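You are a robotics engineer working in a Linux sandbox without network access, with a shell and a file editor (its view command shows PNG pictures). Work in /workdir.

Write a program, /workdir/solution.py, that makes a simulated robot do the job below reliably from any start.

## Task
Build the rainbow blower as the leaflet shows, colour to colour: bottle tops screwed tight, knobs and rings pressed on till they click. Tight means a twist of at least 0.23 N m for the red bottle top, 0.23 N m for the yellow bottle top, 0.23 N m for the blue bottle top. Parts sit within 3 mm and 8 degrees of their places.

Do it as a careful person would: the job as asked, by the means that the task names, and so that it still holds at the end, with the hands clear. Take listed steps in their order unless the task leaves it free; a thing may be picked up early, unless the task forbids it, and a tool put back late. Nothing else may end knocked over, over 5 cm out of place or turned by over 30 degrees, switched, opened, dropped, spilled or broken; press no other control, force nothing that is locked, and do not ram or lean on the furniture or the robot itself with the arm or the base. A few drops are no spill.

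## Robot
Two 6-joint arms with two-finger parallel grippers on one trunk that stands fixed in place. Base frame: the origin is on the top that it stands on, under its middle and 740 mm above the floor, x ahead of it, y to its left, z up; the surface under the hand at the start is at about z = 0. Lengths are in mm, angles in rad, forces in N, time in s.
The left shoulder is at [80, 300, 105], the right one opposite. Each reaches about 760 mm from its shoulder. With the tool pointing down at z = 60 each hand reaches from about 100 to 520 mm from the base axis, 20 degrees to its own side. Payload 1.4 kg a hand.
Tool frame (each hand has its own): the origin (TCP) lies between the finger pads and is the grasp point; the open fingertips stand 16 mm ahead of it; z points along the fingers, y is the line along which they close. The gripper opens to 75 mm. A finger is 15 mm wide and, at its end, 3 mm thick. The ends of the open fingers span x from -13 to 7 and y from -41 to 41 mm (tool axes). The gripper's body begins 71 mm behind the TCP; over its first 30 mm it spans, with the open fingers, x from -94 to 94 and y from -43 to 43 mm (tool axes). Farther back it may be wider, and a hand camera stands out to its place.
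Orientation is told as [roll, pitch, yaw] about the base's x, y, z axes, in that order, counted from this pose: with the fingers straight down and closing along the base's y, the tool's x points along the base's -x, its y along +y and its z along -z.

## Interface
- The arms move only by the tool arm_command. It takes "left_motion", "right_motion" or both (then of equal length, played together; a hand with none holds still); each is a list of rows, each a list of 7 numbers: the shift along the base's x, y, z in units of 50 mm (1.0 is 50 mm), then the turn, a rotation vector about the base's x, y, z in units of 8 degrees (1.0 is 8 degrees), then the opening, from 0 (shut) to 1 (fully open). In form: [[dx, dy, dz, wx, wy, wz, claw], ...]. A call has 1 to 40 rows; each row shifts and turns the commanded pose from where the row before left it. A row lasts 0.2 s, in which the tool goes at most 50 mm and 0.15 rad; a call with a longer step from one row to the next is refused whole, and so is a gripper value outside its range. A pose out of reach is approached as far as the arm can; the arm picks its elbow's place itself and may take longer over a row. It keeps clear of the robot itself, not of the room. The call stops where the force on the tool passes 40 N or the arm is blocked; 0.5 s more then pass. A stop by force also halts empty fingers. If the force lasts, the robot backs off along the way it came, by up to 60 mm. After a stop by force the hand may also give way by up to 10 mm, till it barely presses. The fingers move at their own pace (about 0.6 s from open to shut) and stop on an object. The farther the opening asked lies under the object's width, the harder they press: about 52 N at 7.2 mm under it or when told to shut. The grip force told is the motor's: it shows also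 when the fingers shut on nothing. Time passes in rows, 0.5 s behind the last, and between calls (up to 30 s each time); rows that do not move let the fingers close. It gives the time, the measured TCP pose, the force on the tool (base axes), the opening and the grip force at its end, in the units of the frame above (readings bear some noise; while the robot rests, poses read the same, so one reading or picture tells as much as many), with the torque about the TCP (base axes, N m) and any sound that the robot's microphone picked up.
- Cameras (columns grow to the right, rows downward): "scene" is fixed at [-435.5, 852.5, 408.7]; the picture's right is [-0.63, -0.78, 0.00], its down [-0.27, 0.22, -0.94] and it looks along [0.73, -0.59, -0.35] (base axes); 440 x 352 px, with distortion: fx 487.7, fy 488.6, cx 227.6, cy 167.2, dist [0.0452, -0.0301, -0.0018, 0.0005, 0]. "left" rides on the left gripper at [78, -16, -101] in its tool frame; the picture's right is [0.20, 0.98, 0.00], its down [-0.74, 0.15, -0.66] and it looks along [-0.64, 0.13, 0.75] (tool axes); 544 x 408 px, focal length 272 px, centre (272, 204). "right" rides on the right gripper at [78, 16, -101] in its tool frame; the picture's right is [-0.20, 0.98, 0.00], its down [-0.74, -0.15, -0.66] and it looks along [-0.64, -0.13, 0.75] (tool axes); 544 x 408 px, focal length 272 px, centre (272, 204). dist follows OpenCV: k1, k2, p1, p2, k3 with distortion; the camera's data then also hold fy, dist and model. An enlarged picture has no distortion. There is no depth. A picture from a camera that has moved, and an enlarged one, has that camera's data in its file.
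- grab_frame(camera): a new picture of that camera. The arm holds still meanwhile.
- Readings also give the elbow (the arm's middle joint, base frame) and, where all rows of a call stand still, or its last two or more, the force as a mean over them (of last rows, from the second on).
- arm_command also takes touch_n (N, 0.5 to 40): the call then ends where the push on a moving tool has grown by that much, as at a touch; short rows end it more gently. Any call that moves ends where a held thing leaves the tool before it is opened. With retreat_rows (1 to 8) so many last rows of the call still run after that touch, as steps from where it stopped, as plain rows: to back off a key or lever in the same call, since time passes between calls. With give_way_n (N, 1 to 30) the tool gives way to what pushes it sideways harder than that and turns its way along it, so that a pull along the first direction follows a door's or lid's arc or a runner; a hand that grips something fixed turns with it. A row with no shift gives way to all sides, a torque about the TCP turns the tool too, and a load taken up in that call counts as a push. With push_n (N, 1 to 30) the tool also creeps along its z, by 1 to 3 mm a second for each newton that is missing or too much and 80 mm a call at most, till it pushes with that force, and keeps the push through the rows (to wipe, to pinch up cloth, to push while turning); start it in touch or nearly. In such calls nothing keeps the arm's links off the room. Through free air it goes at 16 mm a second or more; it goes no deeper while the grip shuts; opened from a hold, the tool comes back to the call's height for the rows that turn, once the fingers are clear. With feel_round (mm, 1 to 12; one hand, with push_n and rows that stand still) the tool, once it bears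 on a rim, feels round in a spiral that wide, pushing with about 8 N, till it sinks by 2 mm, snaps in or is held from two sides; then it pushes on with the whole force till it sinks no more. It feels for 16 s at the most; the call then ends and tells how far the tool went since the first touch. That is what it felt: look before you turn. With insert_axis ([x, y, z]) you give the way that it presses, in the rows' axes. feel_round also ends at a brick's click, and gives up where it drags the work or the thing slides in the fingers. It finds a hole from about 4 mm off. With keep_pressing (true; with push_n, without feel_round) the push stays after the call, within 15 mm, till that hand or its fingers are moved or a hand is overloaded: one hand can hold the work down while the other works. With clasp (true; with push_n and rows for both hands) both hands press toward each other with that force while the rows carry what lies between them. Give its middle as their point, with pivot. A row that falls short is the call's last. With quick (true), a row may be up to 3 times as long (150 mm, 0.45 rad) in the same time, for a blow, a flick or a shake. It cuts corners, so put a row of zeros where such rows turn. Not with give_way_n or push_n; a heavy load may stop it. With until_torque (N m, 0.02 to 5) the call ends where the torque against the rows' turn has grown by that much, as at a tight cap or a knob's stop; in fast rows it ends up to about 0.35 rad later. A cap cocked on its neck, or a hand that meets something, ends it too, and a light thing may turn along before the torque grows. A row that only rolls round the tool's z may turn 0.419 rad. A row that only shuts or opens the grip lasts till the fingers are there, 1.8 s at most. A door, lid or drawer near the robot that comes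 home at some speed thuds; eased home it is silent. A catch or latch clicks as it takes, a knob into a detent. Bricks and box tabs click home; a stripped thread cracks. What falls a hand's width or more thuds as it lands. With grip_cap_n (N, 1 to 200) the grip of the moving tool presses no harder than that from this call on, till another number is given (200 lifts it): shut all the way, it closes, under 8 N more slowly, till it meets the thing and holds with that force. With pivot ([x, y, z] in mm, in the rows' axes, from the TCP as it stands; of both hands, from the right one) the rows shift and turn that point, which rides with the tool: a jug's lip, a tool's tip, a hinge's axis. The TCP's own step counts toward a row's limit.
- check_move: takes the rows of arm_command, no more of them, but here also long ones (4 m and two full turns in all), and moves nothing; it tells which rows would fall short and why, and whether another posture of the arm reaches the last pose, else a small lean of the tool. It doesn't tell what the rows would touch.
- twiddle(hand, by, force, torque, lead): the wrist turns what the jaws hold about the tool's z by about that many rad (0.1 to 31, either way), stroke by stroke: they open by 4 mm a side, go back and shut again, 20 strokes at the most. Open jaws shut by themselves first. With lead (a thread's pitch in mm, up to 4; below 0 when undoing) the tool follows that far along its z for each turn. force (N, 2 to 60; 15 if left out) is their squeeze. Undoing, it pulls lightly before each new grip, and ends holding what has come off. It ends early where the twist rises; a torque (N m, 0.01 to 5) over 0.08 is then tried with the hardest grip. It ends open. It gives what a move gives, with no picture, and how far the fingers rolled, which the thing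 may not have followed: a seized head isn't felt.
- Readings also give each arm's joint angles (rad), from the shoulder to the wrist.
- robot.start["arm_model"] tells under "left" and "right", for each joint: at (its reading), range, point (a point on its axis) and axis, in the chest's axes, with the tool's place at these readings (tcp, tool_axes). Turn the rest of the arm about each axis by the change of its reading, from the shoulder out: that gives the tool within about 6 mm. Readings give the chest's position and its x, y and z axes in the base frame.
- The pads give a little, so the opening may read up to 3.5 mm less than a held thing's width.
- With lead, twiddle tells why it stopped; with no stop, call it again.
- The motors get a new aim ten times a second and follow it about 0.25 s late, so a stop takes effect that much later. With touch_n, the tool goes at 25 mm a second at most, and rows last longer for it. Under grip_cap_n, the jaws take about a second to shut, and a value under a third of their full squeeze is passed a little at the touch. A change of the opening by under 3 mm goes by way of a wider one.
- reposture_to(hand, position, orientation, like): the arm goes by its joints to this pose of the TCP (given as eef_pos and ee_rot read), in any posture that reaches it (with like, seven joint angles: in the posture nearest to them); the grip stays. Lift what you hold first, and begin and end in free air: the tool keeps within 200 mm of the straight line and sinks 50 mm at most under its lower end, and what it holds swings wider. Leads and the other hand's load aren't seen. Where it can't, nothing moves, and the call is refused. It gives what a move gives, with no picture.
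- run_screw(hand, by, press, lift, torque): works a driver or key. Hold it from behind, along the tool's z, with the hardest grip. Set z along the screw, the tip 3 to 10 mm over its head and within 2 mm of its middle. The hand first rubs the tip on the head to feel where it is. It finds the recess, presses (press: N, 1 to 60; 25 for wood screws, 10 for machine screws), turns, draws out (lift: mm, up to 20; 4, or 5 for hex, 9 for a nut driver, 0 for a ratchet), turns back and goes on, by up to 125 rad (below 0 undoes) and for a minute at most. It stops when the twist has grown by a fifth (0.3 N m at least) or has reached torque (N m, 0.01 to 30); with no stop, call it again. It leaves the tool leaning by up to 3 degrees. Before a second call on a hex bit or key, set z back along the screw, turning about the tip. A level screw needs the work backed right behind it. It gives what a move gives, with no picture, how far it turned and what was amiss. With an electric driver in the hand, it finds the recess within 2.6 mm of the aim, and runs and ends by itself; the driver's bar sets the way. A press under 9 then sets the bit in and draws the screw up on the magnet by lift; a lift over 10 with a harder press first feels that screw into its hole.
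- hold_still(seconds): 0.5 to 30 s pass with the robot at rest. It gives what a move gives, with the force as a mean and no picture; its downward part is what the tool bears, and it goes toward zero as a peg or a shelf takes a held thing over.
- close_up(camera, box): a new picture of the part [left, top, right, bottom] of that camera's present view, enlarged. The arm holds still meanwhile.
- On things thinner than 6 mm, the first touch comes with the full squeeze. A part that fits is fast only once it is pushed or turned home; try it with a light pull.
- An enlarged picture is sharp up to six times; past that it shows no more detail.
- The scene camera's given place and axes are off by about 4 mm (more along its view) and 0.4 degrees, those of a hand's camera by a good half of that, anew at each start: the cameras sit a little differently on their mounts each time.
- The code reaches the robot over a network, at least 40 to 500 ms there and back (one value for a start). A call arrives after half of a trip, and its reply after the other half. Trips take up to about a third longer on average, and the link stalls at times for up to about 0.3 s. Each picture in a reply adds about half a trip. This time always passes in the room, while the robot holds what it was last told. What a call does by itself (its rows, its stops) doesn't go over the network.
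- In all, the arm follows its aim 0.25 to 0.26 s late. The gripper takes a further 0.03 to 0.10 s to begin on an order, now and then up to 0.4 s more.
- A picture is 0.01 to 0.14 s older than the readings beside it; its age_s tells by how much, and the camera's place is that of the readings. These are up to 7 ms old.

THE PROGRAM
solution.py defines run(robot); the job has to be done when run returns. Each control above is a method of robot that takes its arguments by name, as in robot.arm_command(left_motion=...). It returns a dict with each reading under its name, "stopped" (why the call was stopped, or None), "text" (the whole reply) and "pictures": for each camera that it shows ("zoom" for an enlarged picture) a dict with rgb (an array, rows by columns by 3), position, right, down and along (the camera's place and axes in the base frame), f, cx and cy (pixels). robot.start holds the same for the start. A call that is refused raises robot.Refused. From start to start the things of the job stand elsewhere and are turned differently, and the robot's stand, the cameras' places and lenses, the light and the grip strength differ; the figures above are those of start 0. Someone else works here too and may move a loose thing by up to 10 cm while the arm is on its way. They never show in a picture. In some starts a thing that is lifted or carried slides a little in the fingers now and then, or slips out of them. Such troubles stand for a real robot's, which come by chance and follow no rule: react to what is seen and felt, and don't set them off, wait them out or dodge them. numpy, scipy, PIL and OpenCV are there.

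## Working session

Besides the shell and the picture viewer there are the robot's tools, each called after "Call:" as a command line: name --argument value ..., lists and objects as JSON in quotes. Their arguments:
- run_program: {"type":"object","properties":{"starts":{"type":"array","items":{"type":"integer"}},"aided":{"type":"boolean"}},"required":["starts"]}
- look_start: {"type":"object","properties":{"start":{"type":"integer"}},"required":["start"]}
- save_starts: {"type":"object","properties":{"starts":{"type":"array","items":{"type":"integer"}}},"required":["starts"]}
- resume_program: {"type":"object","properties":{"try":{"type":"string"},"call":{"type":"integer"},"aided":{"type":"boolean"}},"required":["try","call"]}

Start 0 reads:
time_s: 0.0
left_eef_pos: [398.1, 296.2, 116.2]
left_ee_rot: [-0.007, 0.012, 0.002]
left_force: [-0.4, 0.1, 0.0]
left_torque: [-0.01, 0.0, -0.03]
left_opening: 75.3
left_gripper_force: 0.0
left_joint angles: [0.007, 0.442, 0.0, 1.319, 1.393, 1.564, 0.009]
left_elbow: [193.9, 298.7, 346.1]
right_eef_pos: [395.5, -296.0, 122.2]
right_ee_rot: [0.007, 0.035, -0.002]
right_force: [-0.3, -0.6, -0.7]
right_torque: [0.04, 0.01, -0.04]
right_opening: 74.7
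right_gripper_force: 0.0
right_joint angles: [0.007, 0.457, 0.0, 1.279, 1.44, 1.564, 0.009]
right_elbow: [196.1, -297.3, 340.3]
chest position: [-0.1, -0.0, 104.9]
chest axes: [[1.0, 0.0, 0.0], [0.0, 1.0, 0.0], [0.0, 0.0, 1.0]]
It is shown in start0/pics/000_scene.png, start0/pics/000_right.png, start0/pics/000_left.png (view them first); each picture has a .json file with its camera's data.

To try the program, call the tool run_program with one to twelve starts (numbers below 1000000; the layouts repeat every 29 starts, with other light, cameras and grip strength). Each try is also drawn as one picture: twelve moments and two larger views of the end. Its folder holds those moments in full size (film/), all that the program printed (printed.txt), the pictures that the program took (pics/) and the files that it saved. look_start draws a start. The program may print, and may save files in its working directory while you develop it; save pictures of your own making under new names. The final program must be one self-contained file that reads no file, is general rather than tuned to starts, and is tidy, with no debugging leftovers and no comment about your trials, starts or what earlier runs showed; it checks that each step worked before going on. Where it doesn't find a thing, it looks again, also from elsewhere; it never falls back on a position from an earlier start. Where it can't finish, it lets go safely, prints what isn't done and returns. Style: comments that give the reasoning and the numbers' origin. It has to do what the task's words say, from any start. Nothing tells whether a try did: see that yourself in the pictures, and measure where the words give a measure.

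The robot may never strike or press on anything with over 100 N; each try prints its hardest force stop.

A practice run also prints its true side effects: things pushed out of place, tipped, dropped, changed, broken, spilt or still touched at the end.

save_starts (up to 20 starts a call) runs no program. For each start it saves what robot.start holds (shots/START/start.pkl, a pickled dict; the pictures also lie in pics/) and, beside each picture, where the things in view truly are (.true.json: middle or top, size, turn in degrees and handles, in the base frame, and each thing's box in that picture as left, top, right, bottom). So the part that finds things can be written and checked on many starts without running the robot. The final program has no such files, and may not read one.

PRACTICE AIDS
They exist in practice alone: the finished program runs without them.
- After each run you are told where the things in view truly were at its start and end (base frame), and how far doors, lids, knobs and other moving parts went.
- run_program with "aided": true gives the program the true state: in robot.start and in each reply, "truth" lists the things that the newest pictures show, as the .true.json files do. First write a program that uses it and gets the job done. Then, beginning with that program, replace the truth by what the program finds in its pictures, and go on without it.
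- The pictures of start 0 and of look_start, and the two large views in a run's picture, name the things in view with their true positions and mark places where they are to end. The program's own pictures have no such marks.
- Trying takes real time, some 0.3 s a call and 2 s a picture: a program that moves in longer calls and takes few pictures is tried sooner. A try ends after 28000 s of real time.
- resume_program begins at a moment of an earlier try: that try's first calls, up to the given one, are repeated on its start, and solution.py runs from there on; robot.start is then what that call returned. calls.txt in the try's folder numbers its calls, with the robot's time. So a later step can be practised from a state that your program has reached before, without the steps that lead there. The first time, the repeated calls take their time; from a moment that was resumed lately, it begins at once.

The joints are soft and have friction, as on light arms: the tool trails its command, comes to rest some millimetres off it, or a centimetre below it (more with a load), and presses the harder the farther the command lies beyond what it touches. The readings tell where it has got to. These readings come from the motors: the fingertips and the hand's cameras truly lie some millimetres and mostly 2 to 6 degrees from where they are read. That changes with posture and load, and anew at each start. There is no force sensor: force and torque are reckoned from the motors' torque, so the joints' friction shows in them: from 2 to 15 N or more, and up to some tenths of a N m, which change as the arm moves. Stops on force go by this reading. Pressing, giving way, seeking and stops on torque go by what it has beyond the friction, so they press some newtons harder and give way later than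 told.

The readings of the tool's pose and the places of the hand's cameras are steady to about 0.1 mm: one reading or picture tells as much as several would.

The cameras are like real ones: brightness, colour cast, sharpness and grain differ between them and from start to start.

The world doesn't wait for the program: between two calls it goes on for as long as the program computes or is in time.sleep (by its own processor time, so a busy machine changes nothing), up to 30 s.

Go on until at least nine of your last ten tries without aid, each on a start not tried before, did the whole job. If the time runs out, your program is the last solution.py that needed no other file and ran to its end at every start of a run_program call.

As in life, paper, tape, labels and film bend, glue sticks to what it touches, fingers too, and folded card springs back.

```bash
cd /workdir; ls -laR . | head -50; cat start0/pics/*.json; nproc; free -g; python3 -V; pip list 2>/dev/null
```

```text
.:
total 16
drwxr-xr-x  4 agent agent 4096 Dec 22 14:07 .
drwxr-xr-x 22 root  root  4096 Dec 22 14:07 ..
drwxr-xr-x  2 agent agent 4096 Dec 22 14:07 pics
drwxr-xr-x  3 agent agent 4096 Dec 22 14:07 start0

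./pics:
total 8
drwxr-xr-x 2 agent agent 4096 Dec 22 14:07 .
drwxr-xr-x 4 agent agent 4096 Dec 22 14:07 ..

./start0:
total 12
drwxr-xr-x 3 agent agent 4096 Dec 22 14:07 .
drwxr-xr-x 4 agent agent 4096 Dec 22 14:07 ..
drwxr-xr-x 2 agent agent 4096 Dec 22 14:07 pics

./start0/pics:
total 756
drwxr-xr-x 2 agent agent   4096 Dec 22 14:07 .
drwxr-xr-x 3 agent agent   4096 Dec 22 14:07 ..
-rw-r--r-- 1 agent agent    196 Jan  1  1970 000_left.json
-rw-r--r-- 1 agent agent 269772 Jan  1  1970 000_left.png
-rw-r--r-- 1 agent agent    198 Jan  1  1970 000_right.json
-rw-r--r-- 1 agent agent 250906 Jan  1  1970 000_right.png
-rw-r--r-- 1 agent agent    276 Jan  1  1970 000_scene.json
-rw-r--r-- 1 agent agent 226365 Jan  1  1970 000_scene.png
{"position": [321.0, 280.3, 217.6], "right": [-0.2044, 0.9789, -0.0037], "down": [0.7469, 0.1584, 0.6459], "along": [0.6329, 0.1293, -0.7634], "f": 271.9, "cx": 272.0, "cy": 204.0, "age_s": 0.033}{"position": [322.0, -281.0, 224.4], "right": [0.2045, 0.9789, -0.0012], "down": [0.7615, -0.1583, 0.6285], "along": [0.6151, -0.1294, -0.7778], "f": 271.9, "cx": 272.0, "cy": 204.0, "age_s": 0.046}{"position": [-435.5, 852.5, 408.7], "right": [-0.6312, -0.7756, 0.0], "down": [-0.2697, 0.2195, -0.9376], "along": [0.7272, -0.5918, -0.3477], "f": 487.7, "cx": 227.6, "cy": 167.2, "fy": 488.6, "dist": [0.0452, -0.0301, -0.0018, 0.0005, 0], "model": "radial", "age_s": 0.049}2
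               total        used        free      shared  buff/cache   available
Mem:               3           0           3           0           0           3
Swap:              0           0           0
Python 3.13.15
```

View /workdir/start0/pics/000_scene.png

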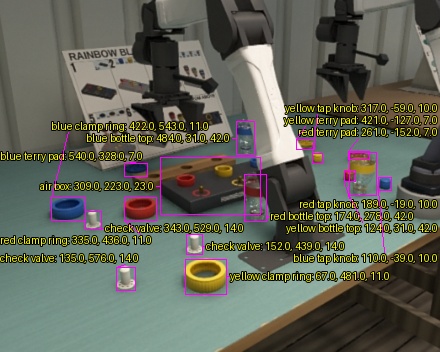

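View /workdir/start0/pics/000_right.png

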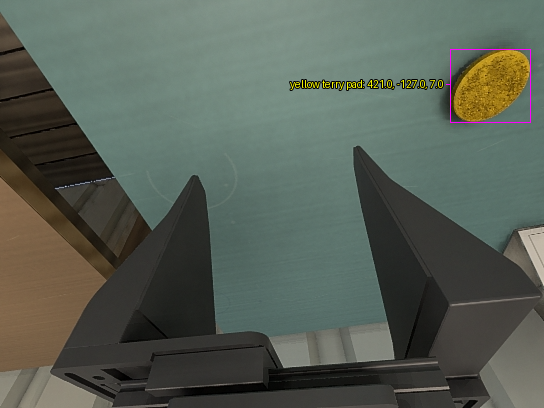

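View /workdir/start0/pics/000_left.png

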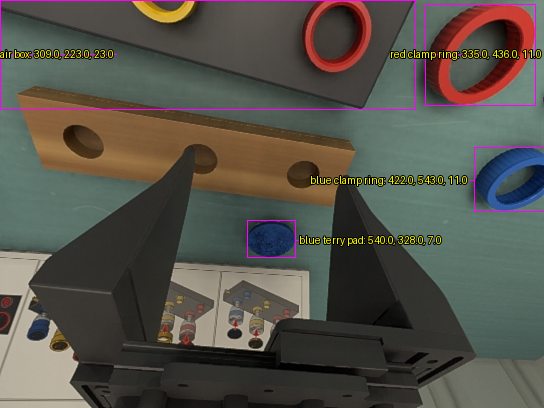

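Call:
save_starts --starts '[0,1,2,3,4,5,6,7,8,9,10,11]'

```text
shots/0: start.pkl, pics/000_scene.true.json, pics/000_right.true.json, pics/000_left.true.json
shots/1: start.pkl, pics/000_scene.true.json, pics/000_right.true.json, pics/000_left.true.json
shots/2: start.pkl, pics/000_scene.true.json, pics/000_right.true.json, pics/000_left.true.json
shots/3: start.pkl, pics/000_scene.true.json, pics/000_right.true.json, pics/000_left.true.json
shots/4: start.pkl, pics/000_scene.true.json, pics/000_right.true.json, pics/000_left.true.json
shots/5: start.pkl, pics/000_scene.true.json, pics/000_right.true.json, pics/000_left.true.json
shots/6: start.pkl, pics/000_scene.true.json, pics/000_right.true.json, pics/000_left.true.json
shots/7: start.pkl, pics/000_scene.true.json, pics/000_right.true.json, pics/000_left.true.json
shots/8: start.pkl, pics/000_scene.true.json, pics/000_right.true.json, pics/000_left.true.json
shots/9: start.pkl, pics/000_scene.true.json, pics/000_right.true.json, pics/000_left.true.json
shots/10: start.pkl, pics/000_scene.true.json, pics/000_right.true.json, pics/000_left.true.json
shots/11: start.pkl, pics/000_scene.true.json, pics/000_right.true.json, pics/000_left.true.json
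```

Call:
look_start --start 1

```text
time_s: 0.0
left_eef_pos: [396.2, 295.8, 115.0]
left_ee_rot: [-0.007, 0.019, 0.002]
left_force: [1.1, 0.7, 0.9]
left_torque: [-0.02, 0.01, 0.01]
left_opening: 75.3
left_gripper_force: 0.1
left_joint angles: [0.009, 0.442, 0.0, 1.326, 1.393, 1.564, 0.009]
left_elbow: [192.2, 297.0, 344.6]
right_eef_pos: [396.9, -296.1, 120.9]
right_ee_rot: [0.006, 0.03, -0.002]
right_force: [0.3, 0.9, 0.1]
right_torque: [-0.01, -0.02, 0.01]
right_opening: 74.8
right_gripper_force: 0.1
right_joint angles: [0.007, 0.457, 0.0, 1.283, 1.431, 1.566, 0.009]
right_elbow: [198.2, -299.8, 340.7]
chest position: [0.1, -0.1, 105.0]
chest axes: [[1.0, 0.0, 0.0], [0.0, 1.0, 0.0], [0.0, 0.0, 1.0]]
pictures: runs/002_start1/pics/000_scene.png, runs/002_start1/pics/000_right.png, runs/002_start1/pics/000_left.png
```

```bash
cd /workdir; ls -R shots/0 runs; cat shots/0/pics/000_scene.true.json; echo; cat shots/0/pics/000_left.true.json; echo; python3 -c "
import pickle
d=pickle.load(open('shots/0/start.pkl','rb'))
for k,v in d.items():
    if k=='pictures':
        for c,p in v.items(): print(c,{a:(b if a!='rgb' else b.shape) for a,b in p.items()})
    else: print(k,repr(v))
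"; python3 -c "
import cv2,scipy,numpy,PIL;print(cv2.__version__,scipy.__version__,numpy.__version__,PIL.__version__)
import matplotlib"
```

```text
runs:
002_start1

runs/002_start1:
pics

runs/002_start1/pics:
000_left.json
000_left.png
000_right.json
000_right.png
000_scene.json
000_scene.png

shots/0:
pics
start.pkl

shots/0/pics:
000_left.json
000_left.png
000_left.true.json
000_right.json
000_right.png
000_right.true.json
000_scene.json
000_scene.png
000_scene.true.json
{"time_s": 0.0, "things": [{"name": "air box", "centre": [309.0, 223.0, 23.0], "size": [290.0, 120.0, 46.0], "yaw": -94.0, "tilt": 0, "foot_top_z": [0.0, 46.0], "box": [160, 157, 260, 214]}, {"name": "check valve", "centre": [152.0, 439.0, 14.0], "size": [27.0, 27.0, 28.0], "yaw": -10.0, "tilt": 0, "foot_top_z": [0.0, 28.0], "box": [186, 234, 202, 254]}, {"name": "red terry pad", "centre": [261.0, -152.0, 7.0], "size": [52.0, 52.0, 13.0], "yaw": 54.0, "tilt": 0, "foot_top_z": [0.0, 13.0], "box": [348, 151, 369, 159]}, {"name": "check valve", "centre": [135.0, 576.0, 14.0], "size": [27.0, 27.0, 28.0], "yaw": 124.0, "tilt": 0, "foot_top_z": [0.0, 28.0], "box": [116, 267, 135, 290]}, {"name": "yellow terry pad", "centre": [421.0, -127.0, 7.0], "size": [52.0, 52.0, 13.0], "yaw": -45.0, "tilt": 0, "foot_top_z": [0.0, 13.0], "box": [296, 139, 314, 149]}, {"name": "check valve", "centre": [343.0, 529.0, 14.0], "size": [27.0, 27.0, 28.0], "yaw": 175.0, "tilt": 0, "foot_top_z": [0.0, 28.0], "box": [85, 211, 101, 229]}, {"name": "blue terry pad", "centre": [540.0, 328.0, 7.0], "size": [52.0, 52.0, 13.0], "yaw": 107.0, "tilt": 0, "foot_top_z": [0.0, 13.0], "box": [124, 163, 147, 176]}, {"name": "red tap knob", "centre": [189.0, -19.0, 10.0], "size": [24.0, 24.0, 20.0], "yaw": -176.0, "tilt": 0, "foot_top_z":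 [0.0, 20.0], "box": [344, 170, 355, 181]}, {"name": "red bottle top", "centre": [174.0, 278.0, 42.0], "size": [53.0, 53.0, 84.0], "yaw": -159.0, "tilt": 0, "foot_top_z": [0.0, 84.0], "box": [244, 174, 266, 221]}, {"name": "red clamp ring", "centre": [335.0, 436.0, 11.0], "size": [60.0, 60.0, 21.0], "yaw": -141.0, "tilt": 0, "foot_top_z": [0.0, 21.0], "box": [124, 197, 156, 220]}, {"name": "yellow tap knob", "centre": [317.0, -59.0, 10.0], "size": [24.0, 24.0, 20.0], "yaw": -84.0, "tilt": 0, "foot_top_z": [0.0, 20.0], "box": [312, 153, 322, 163]}, {"name": "yellow bottle top", "centre": [124.0, 31.0, 42.0], "size": [53.0, 53.0, 84.0], "yaw": 133.0, "tilt": 0, "foot_top_z": [0.0, 84.0], "box": [349, 152, 376, 195]}, {"name": "yellow clamp ring", "centre": [67.0, 481.0, 11.0], "size": [60.0, 60.0, 21.0], "yaw": 15.0, "tilt": 0, "foot_top_z": [0.0, 21.0], "box": [185, 259, 226, 294]}, {"name": "blue tap knob", "centre": [110.0, -39.0, 10.0], "size": [24.0, 24.0, 20.0], "yaw": 144.0, "tilt": 0, "foot_top_z": [0.0, 20.0], "box": [378, 177, 391, 190]}, {"name": "blue bottle top", "centre": [484.0, 31.0, 42.0], "size": [53.0, 53.0, 84.0], "yaw": 80.0, "tilt": 0, "foot_top_z": [0.0, 84.0], "box": [236, 121, 254, 154]}, {"name": "blue clamp ring", "centre": [422.0, 543.0, 11.0], "size": [60.0, 60.0, 21.0], "yaw": 27.0, "tilt": 0, "foot_top_z": [0.0, 21.0], "box": [51, 197, 85, 220]}]}
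{"time_s": 0.0, "things": [{"name": "air box", "centre": [309.0, 223.0, 23.0], "size": [290.0, 120.0, 46.0], "yaw": -94.0, "tilt": 0, "foot_top_z": [0.0, 46.0], "box": [0, 0, 415, 109]}, {"name": "check valve", "centre": [152.0, 439.0, 14.0], "size": [27.0, 27.0, 28.0], "yaw": -10.0, "tilt": 0, "foot_top_z": [0.0, 28.0]}, {"name": "red terry pad", "centre": [261.0, -152.0, 7.0], "size": [52.0, 52.0, 13.0], "yaw": 54.0, "tilt": 0, "foot_top_z": [0.0, 13.0]}, {"name": "check valve", "centre": [135.0, 576.0, 14.0], "size": [27.0, 27.0, 28.0], "yaw": 124.0, "tilt": 0, "foot_top_z": [0.0, 28.0]}, {"name": "yellow terry pad", "centre": [421.0, -127.0, 7.0], "size": [52.0, 52.0, 13.0], "yaw": -45.0, "tilt": 0, "foot_top_z": [0.0, 13.0]}, {"name": "check valve", "centre": [343.0, 529.0, 14.0], "size": [27.0, 27.0, 28.0], "yaw": 175.0, "tilt": 0, "foot_top_z": [0.0, 28.0]}, {"name": "blue terry pad", "centre": [540.0, 328.0, 7.0], "size": [52.0, 52.0, 13.0], "yaw": 107.0, "tilt": 0, "foot_top_z": [0.0, 13.0], "box": [247, 220, 295, 257]}, {"name": "red tap knob", "centre": [189.0, -19.0, 10.0], "size": [24.0, 24.0, 20.0], "yaw": -176.0, "tilt": 0, "foot_top_z": [0.0, 20.0]}, {"name": "red bottle top", "centre": [174.0, 278.0, 42.0], "size": [53.0, 53.0, 84.0], "yaw": -159.0, "tilt": 0, "foot_top_z": [0.0, 84.0]}, {"name": "red clamp ring", "centre": [335.0, 436.0, 11.0], "size": [60.0, 60.0, 21.0], "yaw": -141.0, "tilt": 0, "foot_top_z": [0.0, 21.0], "box": [425, 4, 535, 105]}, {"name": "yellow tap knob", "centre": [317.0, -59.0, 10.0], "size": [24.0, 24.0, 20.0], "yaw": -84.0, "tilt": 0, "foot_top_z": [0.0, 20.0]}, {"name": "yellow bottle top", "centre": [124.0, 31.0, 42.0], "size": [53.0, 53.0, 84.0], "yaw": 133.0, "tilt": 0, "foot_top_z": [0.0, 84.0]}, {"name": "yellow clamp ring",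 "centre": [67.0, 481.0, 11.0], "size": [60.0, 60.0, 21.0], "yaw": 15.0, "tilt": 0, "foot_top_z": [0.0, 21.0]}, {"name": "blue tap knob", "centre": [110.0, -39.0, 10.0], "size": [24.0, 24.0, 20.0], "yaw": 144.0, "tilt": 0, "foot_top_z": [0.0, 20.0]}, {"name": "blue bottle top", "centre": [484.0, 31.0, 42.0], "size": [53.0, 53.0, 84.0], "yaw": 80.0, "tilt": 0, "foot_top_z": [0.0, 84.0]}, {"name": "blue clamp ring", "centre": [422.0, 543.0, 11.0], "size": [60.0, 60.0, 21.0], "yaw": 27.0, "tilt": 0, "foot_top_z": [0.0, 21.0], "box": [474, 147, 544, 211]}]}
stopped None
text 'time_s: 0.0\nleft_eef_pos: [398.1, 296.2, 116.2]\nleft_ee_rot: [-0.007, 0.012, 0.002]\nleft_force: [-0.4, 0.1, 0.0]\nleft_torque: [-0.01, 0.0, -0.03]\nleft_opening: 75.3\nleft_gripper_force: 0.0\nleft_joint angles: [0.007, 0.442, 0.0, 1.319, 1.393, 1.564, 0.009]\nleft_elbow: [193.9, 298.7, 346.1]\nright_eef_pos: [395.5, -296.0, 122.2]\nright_ee_rot: [0.007, 0.035, -0.002]\nright_force: [-0.3, -0.6, -0.7]\nright_torque: [0.04, 0.01, -0.04]\nright_opening: 74.7\nright_gripper_force: 0.0\nright_joint angles: [0.007, 0.457, 0.0, 1.279, 1.44, 1.564, 0.009]\nright_elbow: [196.1, -297.3, 340.3]\nchest position: [-0.1, -0.0, 104.9]\nchest axes: [[1.0, 0.0, 0.0], [0.0, 1.0, 0.0], [0.0, 0.0, 1.0]]'
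time_s 0.0
left_eef_pos [398.1, 296.2, 116.2]
left_ee_rot [-0.007, 0.012, 0.002]
left_force [-0.4, 0.1, 0.0]
left_torque [-0.01, 0.0, -0.03]
left_opening 75.3
left_gripper_force 0.0
left_joint angles [0.007, 0.442, 0.0, 1.319, 1.393, 1.564, 0.009]
left_elbow [193.9, 298.7, 346.1]
right_eef_pos [395.5, -296.0, 122.2]
right_ee_rot [0.007, 0.035, -0.002]
right_force [-0.3, -0.6, -0.7]
right_torque [0.04, 0.01, -0.04]
right_opening 74.7
right_gripper_force 0.0
right_joint angles [0.007, 0.457, 0.0, 1.279, 1.44, 1.564, 0.009]
right_elbow [196.1, -297.3, 340.3]
chest position [-0.1, -0.0, 104.9]
chest axes [[1.0, 0.0, 0.0], [0.0, 1.0, 0.0], [0.0, 0.0, 1.0]]
scene {'position': array([-435.5,  852.5,  408.7]), 'right': array([-0.6312, -0.7756,  0.    ]), 'down': array([-0.2697,  0.2195, -0.9376]), 'along': array([ 0.7272, -0.5918, -0.3477]), 'f': 487.7, 'cx': 227.6, 'cy': 167.2, 'fy': 488.6, 'dist': array([ 0.0452, -0.0301, -0.0018,  0.0005,  0.    ]), 'model': 'radial', 'age_s': 0.049, 'rgb': (352, 440, 3)}
right {'position': array([ 322. , -281. ,  224.4]), 'right': array([ 0.2045,  0.9789, -0.0012]), 'down': array([ 0.7615, -0.1583,  0.6285]), 'along': array([ 0.6151, -0.1294, -0.7778]), 'f': 271.9, 'cx': 272.0, 'cy': 204.0, 'age_s': 0.046, 'rgb': (408, 544, 3)}
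left {'position': array([321. , 280.3, 217.6]), 'right': array([-0.2044,  0.9789, -0.0037]), 'down': array([0.7469, 0.1584, 0.6459]), 'along': array([ 0.6329,  0.1293, -0.7634]), 'f': 271.9, 'cx': 272.0, 'cy': 204.0, 'age_s': 0.033, 'rgb': (408, 544, 3)}
arm_model {'left': {'at': [0.00681, 0.44227, 0.0, 1.31895, 1.39242, 1.56416, 0.00908], 'range': [[-2.58309, 3.01942], [-1.53589, 2.05949], [0.0, 0.0], [0.03491, 3.05433], [-1.53589, 1.53589], [0.03491, 3.10669], [-2.05949, 2.05949]], 'point': [[60.0, 300.0, -40.9], [80.0, 299.8, 0.0], [80.0, 299.8, 0.0], [193.0, 299.1, 238.6], [444.9, 297.4, 251.2], [483.5, 297.1, 176.7], [443.6, 297.2, 141.9]], 'axis': [[0.0, 0.0, -1.0], [0.0068, 1.0, 0.0], [0.0, 0.0, 0.0], [0.0068, 1.0, 0.0], [0.0068, 1.0, 0.0], [0.9999, -0.0068, -0.0121], [0.0121, 0.0065, 0.9999]], 'slides': [False, False, False, False, False, False, False], 'tcp': [398.0, 296.2, 11.4], 'tool_axes': [[-0.9999, -0.0023, 0.0121], [-0.0023, 1.0, -0.0065], [-0.0121, -0.0065, -0.9999]]}, 'right': {'at': [0.00785, 0.45693, 0.0, 1.27933, 1.44059, 1.56434, 0.00873], 'range': [[-2.58309, 3.01942], [-1.53589, 2.05949], [0.0, 0.0], [0.03491, 3.05433], [-1.53589, 1.53589], [0.03491, 3.10669], [-2.05949, 2.05949]], 'point': [[60.0, -300.0, -40.9], [80.0, -299.8, 0.0], [80.0, -299.8, 0.0], [196.5, -298.9, 236.9], [448.0, -296.9, 255.8], [484.9, -296.7, 180.4], [444.2, -296.8, 146.5]], 'axis': [[0.0, 0.0, 1.0], [-0.0079, 1.0, 0.0], [0.0, 0.0, 0.0], [-0.0079, 1.0, 0.0], [-0.0079, 1.0, 0.0], [-0.9993, -0.0078, 0.0353], [-0.0354, 0.0062, -0.9994]], 'slides': [False, False, False, False, False, False, False], 'tcp': [395.5, -295.9, 17.2], 'tool_axes': [[-0.9994, 0.0009, 0.0354], [0.0011, 1.0, 0.0061], [-0.0354, 0.0062, -0.9994]]}}
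4.12.0 1.16.1 2.3.5 12.3.0Traceback (most recent call last):
  File "<string>", line 3, in <module>
    import matplotlib
ModuleNotFoundError: No module named 'matplotlib'
```

View /workdir/runs/002_start1/pics/000_scene.png

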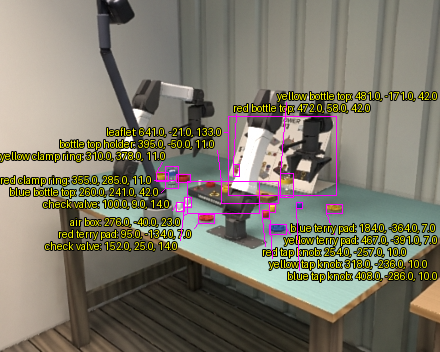

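```bash
cd /workdir; mkdir -p tools view; cat > tools/mont.py <<'E'
import sys,cv2,numpy as np
def mont(files,out,cols=3,scale=1.0,labels=None):
    ims=[cv2.imread(f) if isinstance(f,str) else f for f in files]
    ims=[cv2.resize(i,None,fx=scale,fy=scale,interpolation=cv2.INTER_CUBIC if scale>1 else cv2.INTER_AREA) for i in ims]
    h=max(i.shape[0] for i in ims);w=max(i.shape[1] for i in ims)
    rows=(len(ims)+cols-1)//cols
    M=np.zeros((h*rows,w*cols,3),np.uint8)
    for k,i in enumerate(ims):
        y,x=k//cols*h,k%cols*w
        M[y:y+i.shape[0],x:x+i.shape[1]]=i
        l=labels[k] if labels else (files[k][-28:] if isinstance(files[k],str) else str(k))
        cv2.putText(M,l,(x+3,y+12),0,0.42,(0,0,0),3);cv2.putText(M,l,(x+3,y+12),0,0.42,(255,255,255),1)
    cv2.imwrite(out,M)
if __name__=='__main__':
    mont(sys.argv[4:],sys.argv[1],int(sys.argv[2]),float(sys.argv[3]))
E
python3 tools/mont.py view/a.png 4 1 shots/{0..11}/pics/000_scene.png; python3 tools/mont.py view/b.png 4 0.85 shots/{0..5}/pics/000_{left,right}.png
python3 - <<'E'
import json
for s in range(12):
    T={}
    for c in ['scene','left','right']:
        for t in json.load(open(f'shots/{s}/pics/000_{c}.true.json'))['things']:
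            T[(t['name'],tuple(t['centre']))]=t
    print(s,json.load(open(f'shots/{s}/pics/000_scene.json'))['position'])
    print('   '+'; '.join(f"{t['name']} {[int(v) for v in t['centre'][:2]]}"+(f" {t['size']} {t['yaw']} {t['tilt']}" if t['name'] in('air box','leaflet','bottle top holder') else '') for k,t in sorted(T.items())))
E
```

```text
0 [-435.5, 852.5, 408.7]
   air box [309, 223] [290.0, 120.0, 46.0] -94.0 0; blue bottle top [484, 31]; blue clamp ring [422, 543]; blue tap knob [110, -39]; blue terry pad [540, 328]; check valve [135, 576]; check valve [152, 439]; check valve [343, 529]; red bottle top [174, 278]; red clamp ring [335, 436]; red tap knob [189, -19]; red terry pad [261, -152]; yellow bottle top [124, 31]; yellow clamp ring [67, 481]; yellow tap knob [317, -59]; yellow terry pad [421, -127]
1 [-951.7, -1244.4, 582.0]
   air box [276, -40] [290.0, 120.0, 46.0] -95.0 0; blue bottle top [260, 241]; blue tap knob [408, -286]; blue terry pad [184, -364]; bottle top holder [395, -50] [250.0, 60.0, 21.0] -90.0 0; check valve [100, 9]; check valve [152, 25]; leaflet [641, -21] [420.0, 193.0, 265.0] -86.0 0; red bottle top [472, 58]; red clamp ring [355, 285]; red tap knob [254, -257]; red terry pad [95, -134]; yellow bottle top [481, -171]; yellow clamp ring [310, 378]; yellow tap knob [318, -236]; yellow terry pad [467, -391]
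2 [-184.9, -213.1, 976.3]
   air box [317, 282] [290.0, 120.0, 46.0] -95.0 0; blue bottle top [503, 462]; blue tap knob [496, 41]; blue terry pad [377, -84]; bottle top holder [469, 322] [250.0, 60.0, 21.0] -96.0 0; check valve [174, 157]; check valve [206, 274]; leaflet [672, 359] [420.0, 193.0, 265.0] -93.0 0; red bottle top [506, 147]; red clamp ring [236, 619]; red tap knob [125, 58]; red terry pad [251, -176]; yellow bottle top [306, 14]; yellow clamp ring [433, 665]; yellow tap knob [441, -16]; yellow terry pad [140, -69]
3 [142.1, 110.6, 1101.1]
   air box [310, -147] [290.0, 120.0, 46.0] -98.0 0; blue bottle top [517, -162]; blue clamp ring [383, 232]; blue tap knob [313, -536]; blue terry pad [207, -462]; bottle top holder [445, -150] [250.0, 60.0, 21.0] -90.0 0; check valve [213, 238]; check valve [216, 154]; check valve [492, 112]; red bottle top [135, -182]; red clamp ring [375, 84]; red terry pad [160, -377]; yellow bottle top [455, -394]; yellow clamp ring [139, -43]; yellow tap knob [525, -475]; yellow terry pad [352, -378]
4 [-397.4, -645.9, 376.6]
   air box [308, -74] [290.0, 120.0, 46.0] -95.0 0; blue bottle top [495, 36]; blue clamp ring [181, 256]; blue tap knob [487, -264]; blue terry pad [368, -338]; check valve [323, 245]; check valve [334, 382]; check valve [375, 162]; red bottle top [436, -32]; red clamp ring [428, 254]; red tap knob [197, -88]; red terry pad [115, -178]; yellow bottle top [146, 16]; yellow clamp ring [121, 146]; yellow tap knob [243, -419]; yellow terry pad [185, -286]
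5 [-585.3, -1440.1, 631.7]
   air box [324, -128] [290.0, 120.0, 46.0] -96.0 0; blue bottle top [417, 79]; blue clamp ring [242, 320]; blue tap knob [458, -448]; bottle top holder [445, -100] [250.0, 60.0, 21.0] -90.0 0; check valve [303, 188]; check valve [374, 217]; check valve [522, 171]; leaflet [691, -20] [420.0, 193.0, 265.0] -90.0 0; red bottle top [522, -78]; red tap knob [293, -502]; red terry pad [197, -278]; yellow bottle top [515, -198]; yellow clamp ring [228, 174]; yellow tap knob [280, -383]; yellow terry pad [512, -299]
6 [-32.7, -50.9, 1051.2]
   air box [326, 100] [290.0, 120.0, 46.0] -88.0 0; blue bottle top [491, 237]; blue clamp ring [393, 375]; blue tap knob [276, -169]; blue terry pad [177, -178]; check valve [266, 308]; check valve [318, 334]; check valve [508, 53]; red bottle top [134, -67]; red clamp ring [305, 486]; red tap knob [406, -201]; red terry pad [403, -281]; yellow bottle top [314, -287]; yellow clamp ring [204, 159]; yellow tap knob [479, -176]; yellow terry pad [410, -139]
7 [-751.7, -1563.8, 466.5]
   air box [300, -260] [290.0, 120.0, 46.0] -90.0 0; blue bottle top [172, -314]; blue clamp ring [528, -109]; blue tap knob [157, -607]; blue terry pad [525, -594]; bottle top holder [445, -250] [250.0, 60.0, 21.0] -90.0 0; check valve [398, 29]; check valve [425, 109]; red bottle top [127, -458]; red clamp ring [501, 64]; red tap knob [266, -495]; red terry pad [359, -484]; yellow bottle top [510, -413]; yellow tap knob [322, -605]; yellow terry pad [441, -524]
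8 [-408.4, 690.7, 412.5]
   air box [300, 40] [290.0, 120.0, 46.0] -90.0 0; blue bottle top [528, 374]; blue clamp ring [269, 264]; blue tap knob [182, -102]; blue terry pad [262, -317]; check valve [72, 140]; check valve [140, 364]; check valve [518, 189]; red bottle top [505, -147]; red clamp ring [424, 290]; red tap knob [468, -223]; red terry pad [162, -17]; yellow bottle top [382, 157]; yellow clamp ring [159, 133]; yellow tap knob [403, -166]; yellow terry pad [255, -164]
9 [-29.8, 85.1, 1031.9]
   air box [324, -64] [290.0, 120.0, 46.0] -93.0 0; blue bottle top [327, 183]; blue clamp ring [460, 129]; blue tap knob [205, -277]; blue terry pad [447, -270]; check valve [218, 55]; check valve [244, 286]; check valve [313, 293]; red bottle top [485, 45]; red clamp ring [162, 155]; red tap knob [153, -12]; red terry pad [362, -336]; yellow bottle top [256, -362]; yellow clamp ring [514, 249]; yellow tap knob [285, -453]; yellow terry pad [521, -70]
10 [-178.3, -875.4, 399.7]
   air box [225, -76] [290.0, 120.0, 46.0] 141.0 0; blue bottle top [535, 152]; blue clamp ring [264, 123]; blue tap knob [178, -426]; blue terry pad [338, -330]; check valve [109, 114]; check valve [228, 238]; check valve [470, 95]; red bottle top [433, 38]; red clamp ring [321, 353]; red tap knob [554, -231]; red terry pad [408, -434]; yellow bottle top [549, -169]; yellow clamp ring [401, 151]; yellow tap knob [477, -284]; yellow terry pad [305, -457]
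11 [145.7, 198.0, 1086.5]
   air box [328, 67] [290.0, 120.0, 46.0] -93.0 0; blue bottle top [172, 81]; blue clamp ring [157, 424]; blue tap knob [153, -29]; blue terry pad [146, -100]; check valve [133, 171]; check valve [316, 381]; check valve [342, 440]; red bottle top [451, -194]; red clamp ring [469, 406]; red tap knob [346, -321]; red terry pad [266, -202]; yellow bottle top [480, 256]; yellow clamp ring [331, 275]; yellow tap knob [209, -280]; yellow terry pad [351, -200]
```

View /workdir/view/a.png

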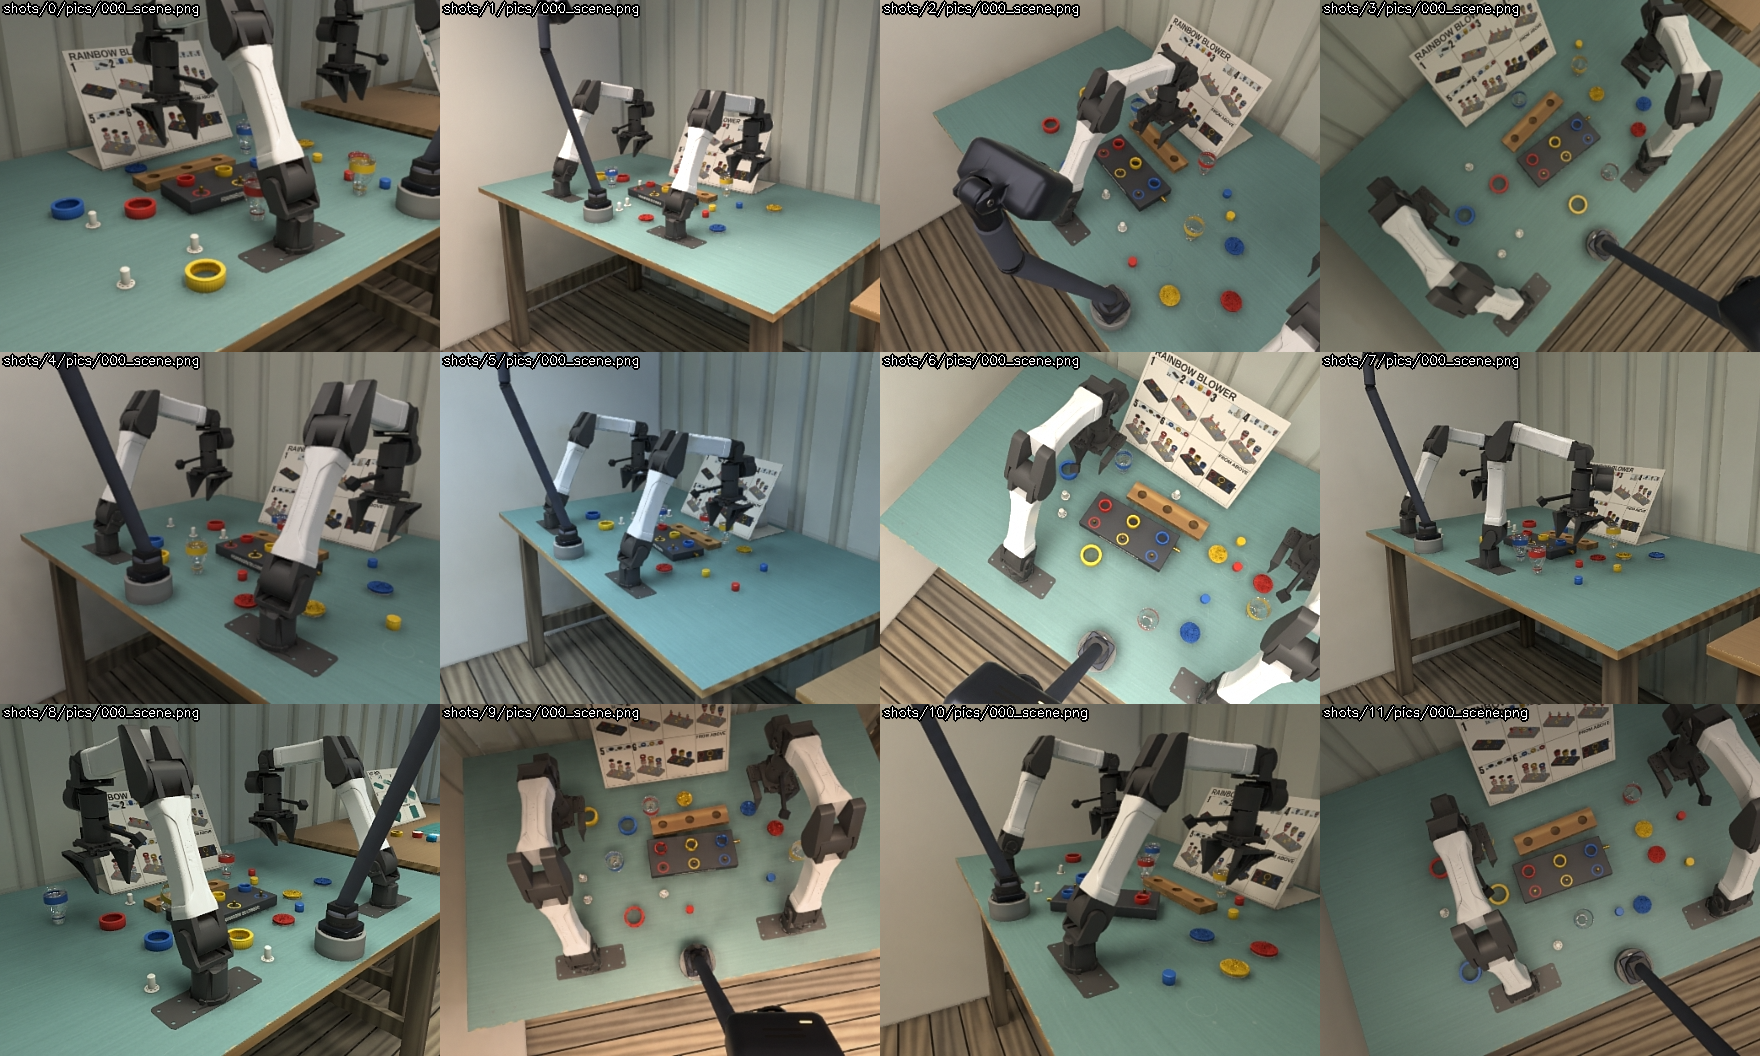

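View /workdir/view/b.png

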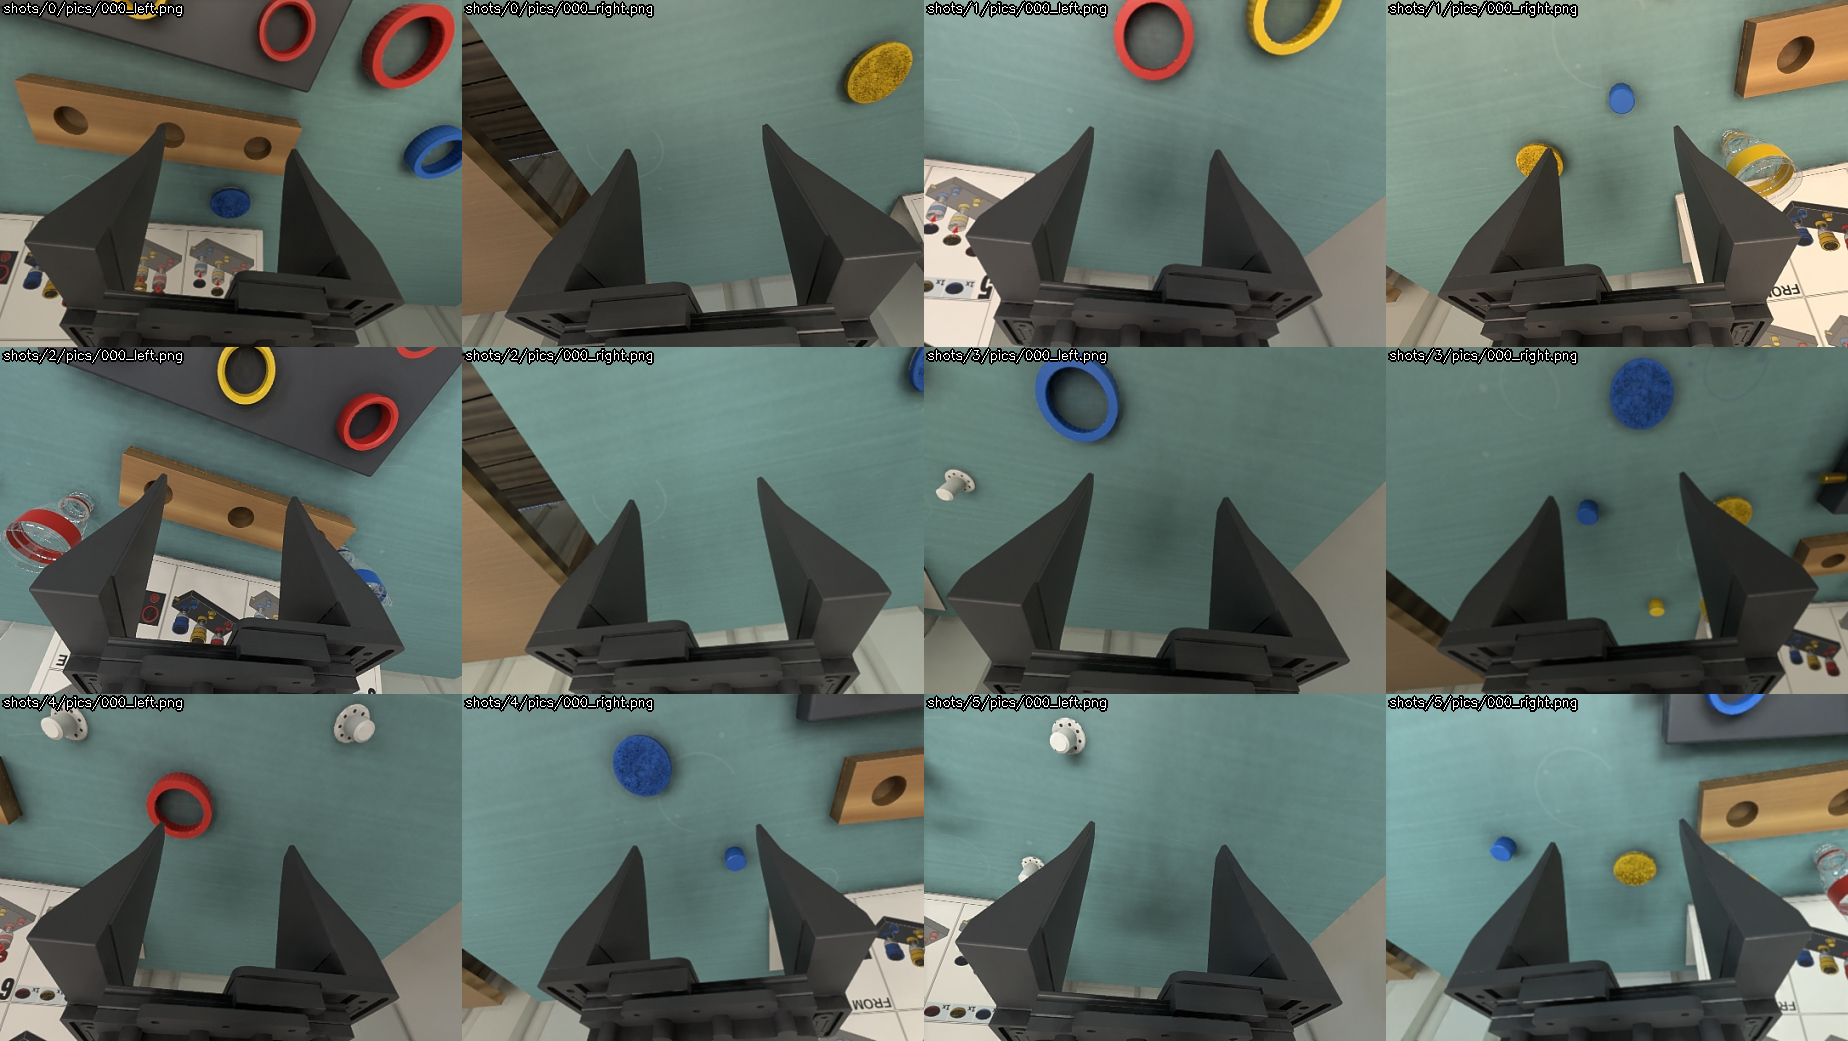

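```bash
cd /workdir; cat > solution.py <<'E'
import numpy as np
def run(robot):
    for box in ([240,0,420,144],[245,10,325,74],[285,25,365,89],[330,50,415,118],[235,45,315,109],[275,65,355,129],[310,90,390,154],[195,130,315,226],[195,135,255,183],[245,170,305,218]):
        r=robot.close_up(camera='scene',box=box)
        print(r['text'][:200], {k:(v if k!='rgb' else v.shape) for k,v in r['pictures']['zoom'].items()})
    print(r.keys())
    print(robot.start.get('truth'))
    print(dir(robot))
E
```

```text
(no output)
```

Call:
run_program --starts '[6]' --aided true

```text
start 6: the program ran to its end; ended at 1 s after 10 calls; force stops 0; side effects: none; picture: runs/003_start6/film.png
truly, at the start (base frame, mm): air box middle [326.0, 100.0, 23.0], turned -88.0 degrees; check valve middle [508.0, 53.0, 14.0], turned 173.0 degrees; red terry pad middle [403.0, -281.0, 7.0], turned 20.0 degrees; check valve middle [318.0, 334.0, 14.0], turned 95.0 degrees; yellow terry pad middle [410.0, -139.0, 7.0], turned -167.0 degrees; check valve middle [266.0, 308.0, 14.0], turned -153.0 degrees; blue terry pad middle [177.0, -178.0, 7.0], turned -22.0 degrees; red tap knob middle [406.0, -201.0, 10.0], turned 1.0 degrees; red bottle top middle [134.0, -67.0, 42.0], turned 35.0 degrees; red clamp ring middle [305.0, 486.0, 11.0], turned 88.0 degrees; yellow tap knob middle [479.0, -176.0, 10.0], turned 136.0 degrees; yellow bottle top middle [314.0, -287.0, 42.0], turned -155.0 degrees; yellow clamp ring middle [204.0, 159.0, 11.0], turned -81.0 degrees; blue tap knob middle [276.0, -169.0, 10.0], turned -154.0 degrees; blue bottle top middle [491.0, 237.0, 42.0], turned -69.0 degrees; blue clamp ring middle [393.0, 375.0, 11.0], turned 13.0 degrees
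truly, at the end (base frame, mm): air box middle [326.0, 100.0, 23.0], turned -88.0 degrees; check valve middle [508.0, 53.0, 14.0], turned 173.0 degrees; red terry pad middle [403.0, -281.0, 7.0], turned 20.0 degrees; check valve middle [318.0, 334.0, 14.0], turned 95.0 degrees; yellow terry pad middle [410.0, -139.0, 7.0], turned -167.0 degrees; check valve middle [266.0, 308.0, 14.0], turned -153.0 degrees; blue terry pad middle [177.0, -178.0, 7.0], turned -22.0 degrees; red tap knob middle [406.0, -201.0, 10.0], turned 1.0 degrees; red bottle top middle [134.0, -67.0, 42.0], turned 35.0 degrees; red clamp ring middle [305.0, 486.0, 11.0], turned 88.0 degrees; yellow tap knob middle [479.0, -176.0, 10.0], turned 136.0 degrees; yellow bottle top middle [314.0, -287.0, 42.0], turned -155.0 degrees; yellow clamp ring middle [204.0, 159.0, 11.0], turned -81.0 degrees; blue tap knob middle [276.0, -169.0, 10.0], turned -154.0 degrees; blue bottle top middle [491.0, 237.0, 42.0], turned -69.0 degrees; blue clamp ring middle [393.0, 375.0, 11.0], turned 13.0 degrees
'size': [27.0, 27.0, 28.0], 'yaw': 173.0, 'tilt': 0, 'foot_top_z': [0.0, 28.0]}, {'name': 'red terry pad', 'centre': [403.0, -281.0, 7.0], 'size': [52.0, 52.0, 13.0], 'yaw': 20.0, 'tilt': 0, 'foot_top_z': [0.0, 13.0]}, {'name': 'check valve', 'centre': [318.0, 334.0, 14.0], 'size': [27.0, 27.0, 28.0], 'yaw': 95.0, 'tilt': 0, 'foot_top_z': [0.0, 28.0]}, {'name': 'yellow terry pad', 'centre': [410.0, -139.0, 7.0], 'size': [52.0, 52.0, 13.0], 'yaw': -167.0, 'tilt': 0, 'foot_top_z': [0.0, 13.0]}, {'name': 'check valve', 'centre': [266.0, 308.0, 14.0], 'size': [27.0, 27.0, 28.0], 'yaw': -153.0, 'tilt': 0, 'foot_top_z': [0.0, 28.0]}, {'name': 'blue terry pad', 'centre': [177.0, -178.0, 7.0], 'size': [52.0, 52.0, 13.0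], 'yaw': -22.0, 'tilt': 0, 'foot_top_z': [0.0, 13.0]}, {'name': 'red tap knob', 'centre': [406.0, -201.0, 10.0], 'size': [24.0, 24.0, 20.0], 'yaw': 1.0, 'tilt': 0, 'foot_top_z': [0.0, 20.0]}, {'name': 'red bottle top', 'centre': [134.0, -67.0, 42.0], 'size': [53.0, 53.0, 84.0], 'yaw': 35.0, 'tilt': 0, 'foot_top_z': [0.0, 84.0]}, {'name': 'red clamp ring', 'centre': [305.0, 486.0, 11.0], 'size': [60.0, 60.0, 21.0], 'yaw': 88.0, 'tilt': 0, 'foot_top_z': [0.0, 21.0]}, {'name': 'yellow tap knob', 'centre': [479.0, -176.0, 10.0], 'size': [24.0, 24.0, 20.0], 'yaw': 136.0, 'tilt': 0, 'foot_top_z': [0.0, 20.0]}, {'name': 'yellow bottle top', 'centre': [314.0, -287.0, 42.0], 'size': [53.0, 53.0, 84.0], 'yaw': -155.0, 'tilt': 0, 'foot_top_z': [0.0, 84.0]}, {'name': 'yellow clamp ring', 'centre': [204.0, 159.0, 11.0], 'size': [60.0, 60.0, 21.0], 'yaw': -81.0, 'tilt': 0, 'foot_top_z': [0.0, 21.0]}, {'name': 'blue tap knob', 'centre': [276.0, -169.0, 10.0], 'size': [24.0, 24.0, 20.0], 'yaw': -154.0, 'tilt': 0, 'foot_top_z': [0.0, 20.0]}, {'name': 'blue bottle top', 'centre': [491.0, 237.0, 42.0], 'size': [53.0, 53.0, 84.0], 'yaw': -69.0, 'tilt': 0, 'foot_top_z': [0.0, 84.0]}, {'name': 'blue clamp ring', 'centre': [393.0, 375.0, 11.0], 'size': [60.0, 60.0, 21.0], 'yaw': 13.0, 'tilt': 0, 'foot_top_z': [0.0, 21.0]}]
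['Refused', '__class__', '__delattr__', '__dict__', '__dir__', '__doc__', '__eq__', '__firstlineno__', '__format__', '__ge__', '__getattr__', '__getattribute__', '__getstate__', '__gt__', '__hash__', '__init__', '__init_subclass__', '__le__', '__lt__', '__module__', '__ne__', '__new__', '__reduce__', '__reduce_ex__', '__repr__', '__setattr__', '__sizeof__', '__static_attributes__', '__str__', '__subclasshook__', '__weakref__', '_answer', '_n', 'start']
```

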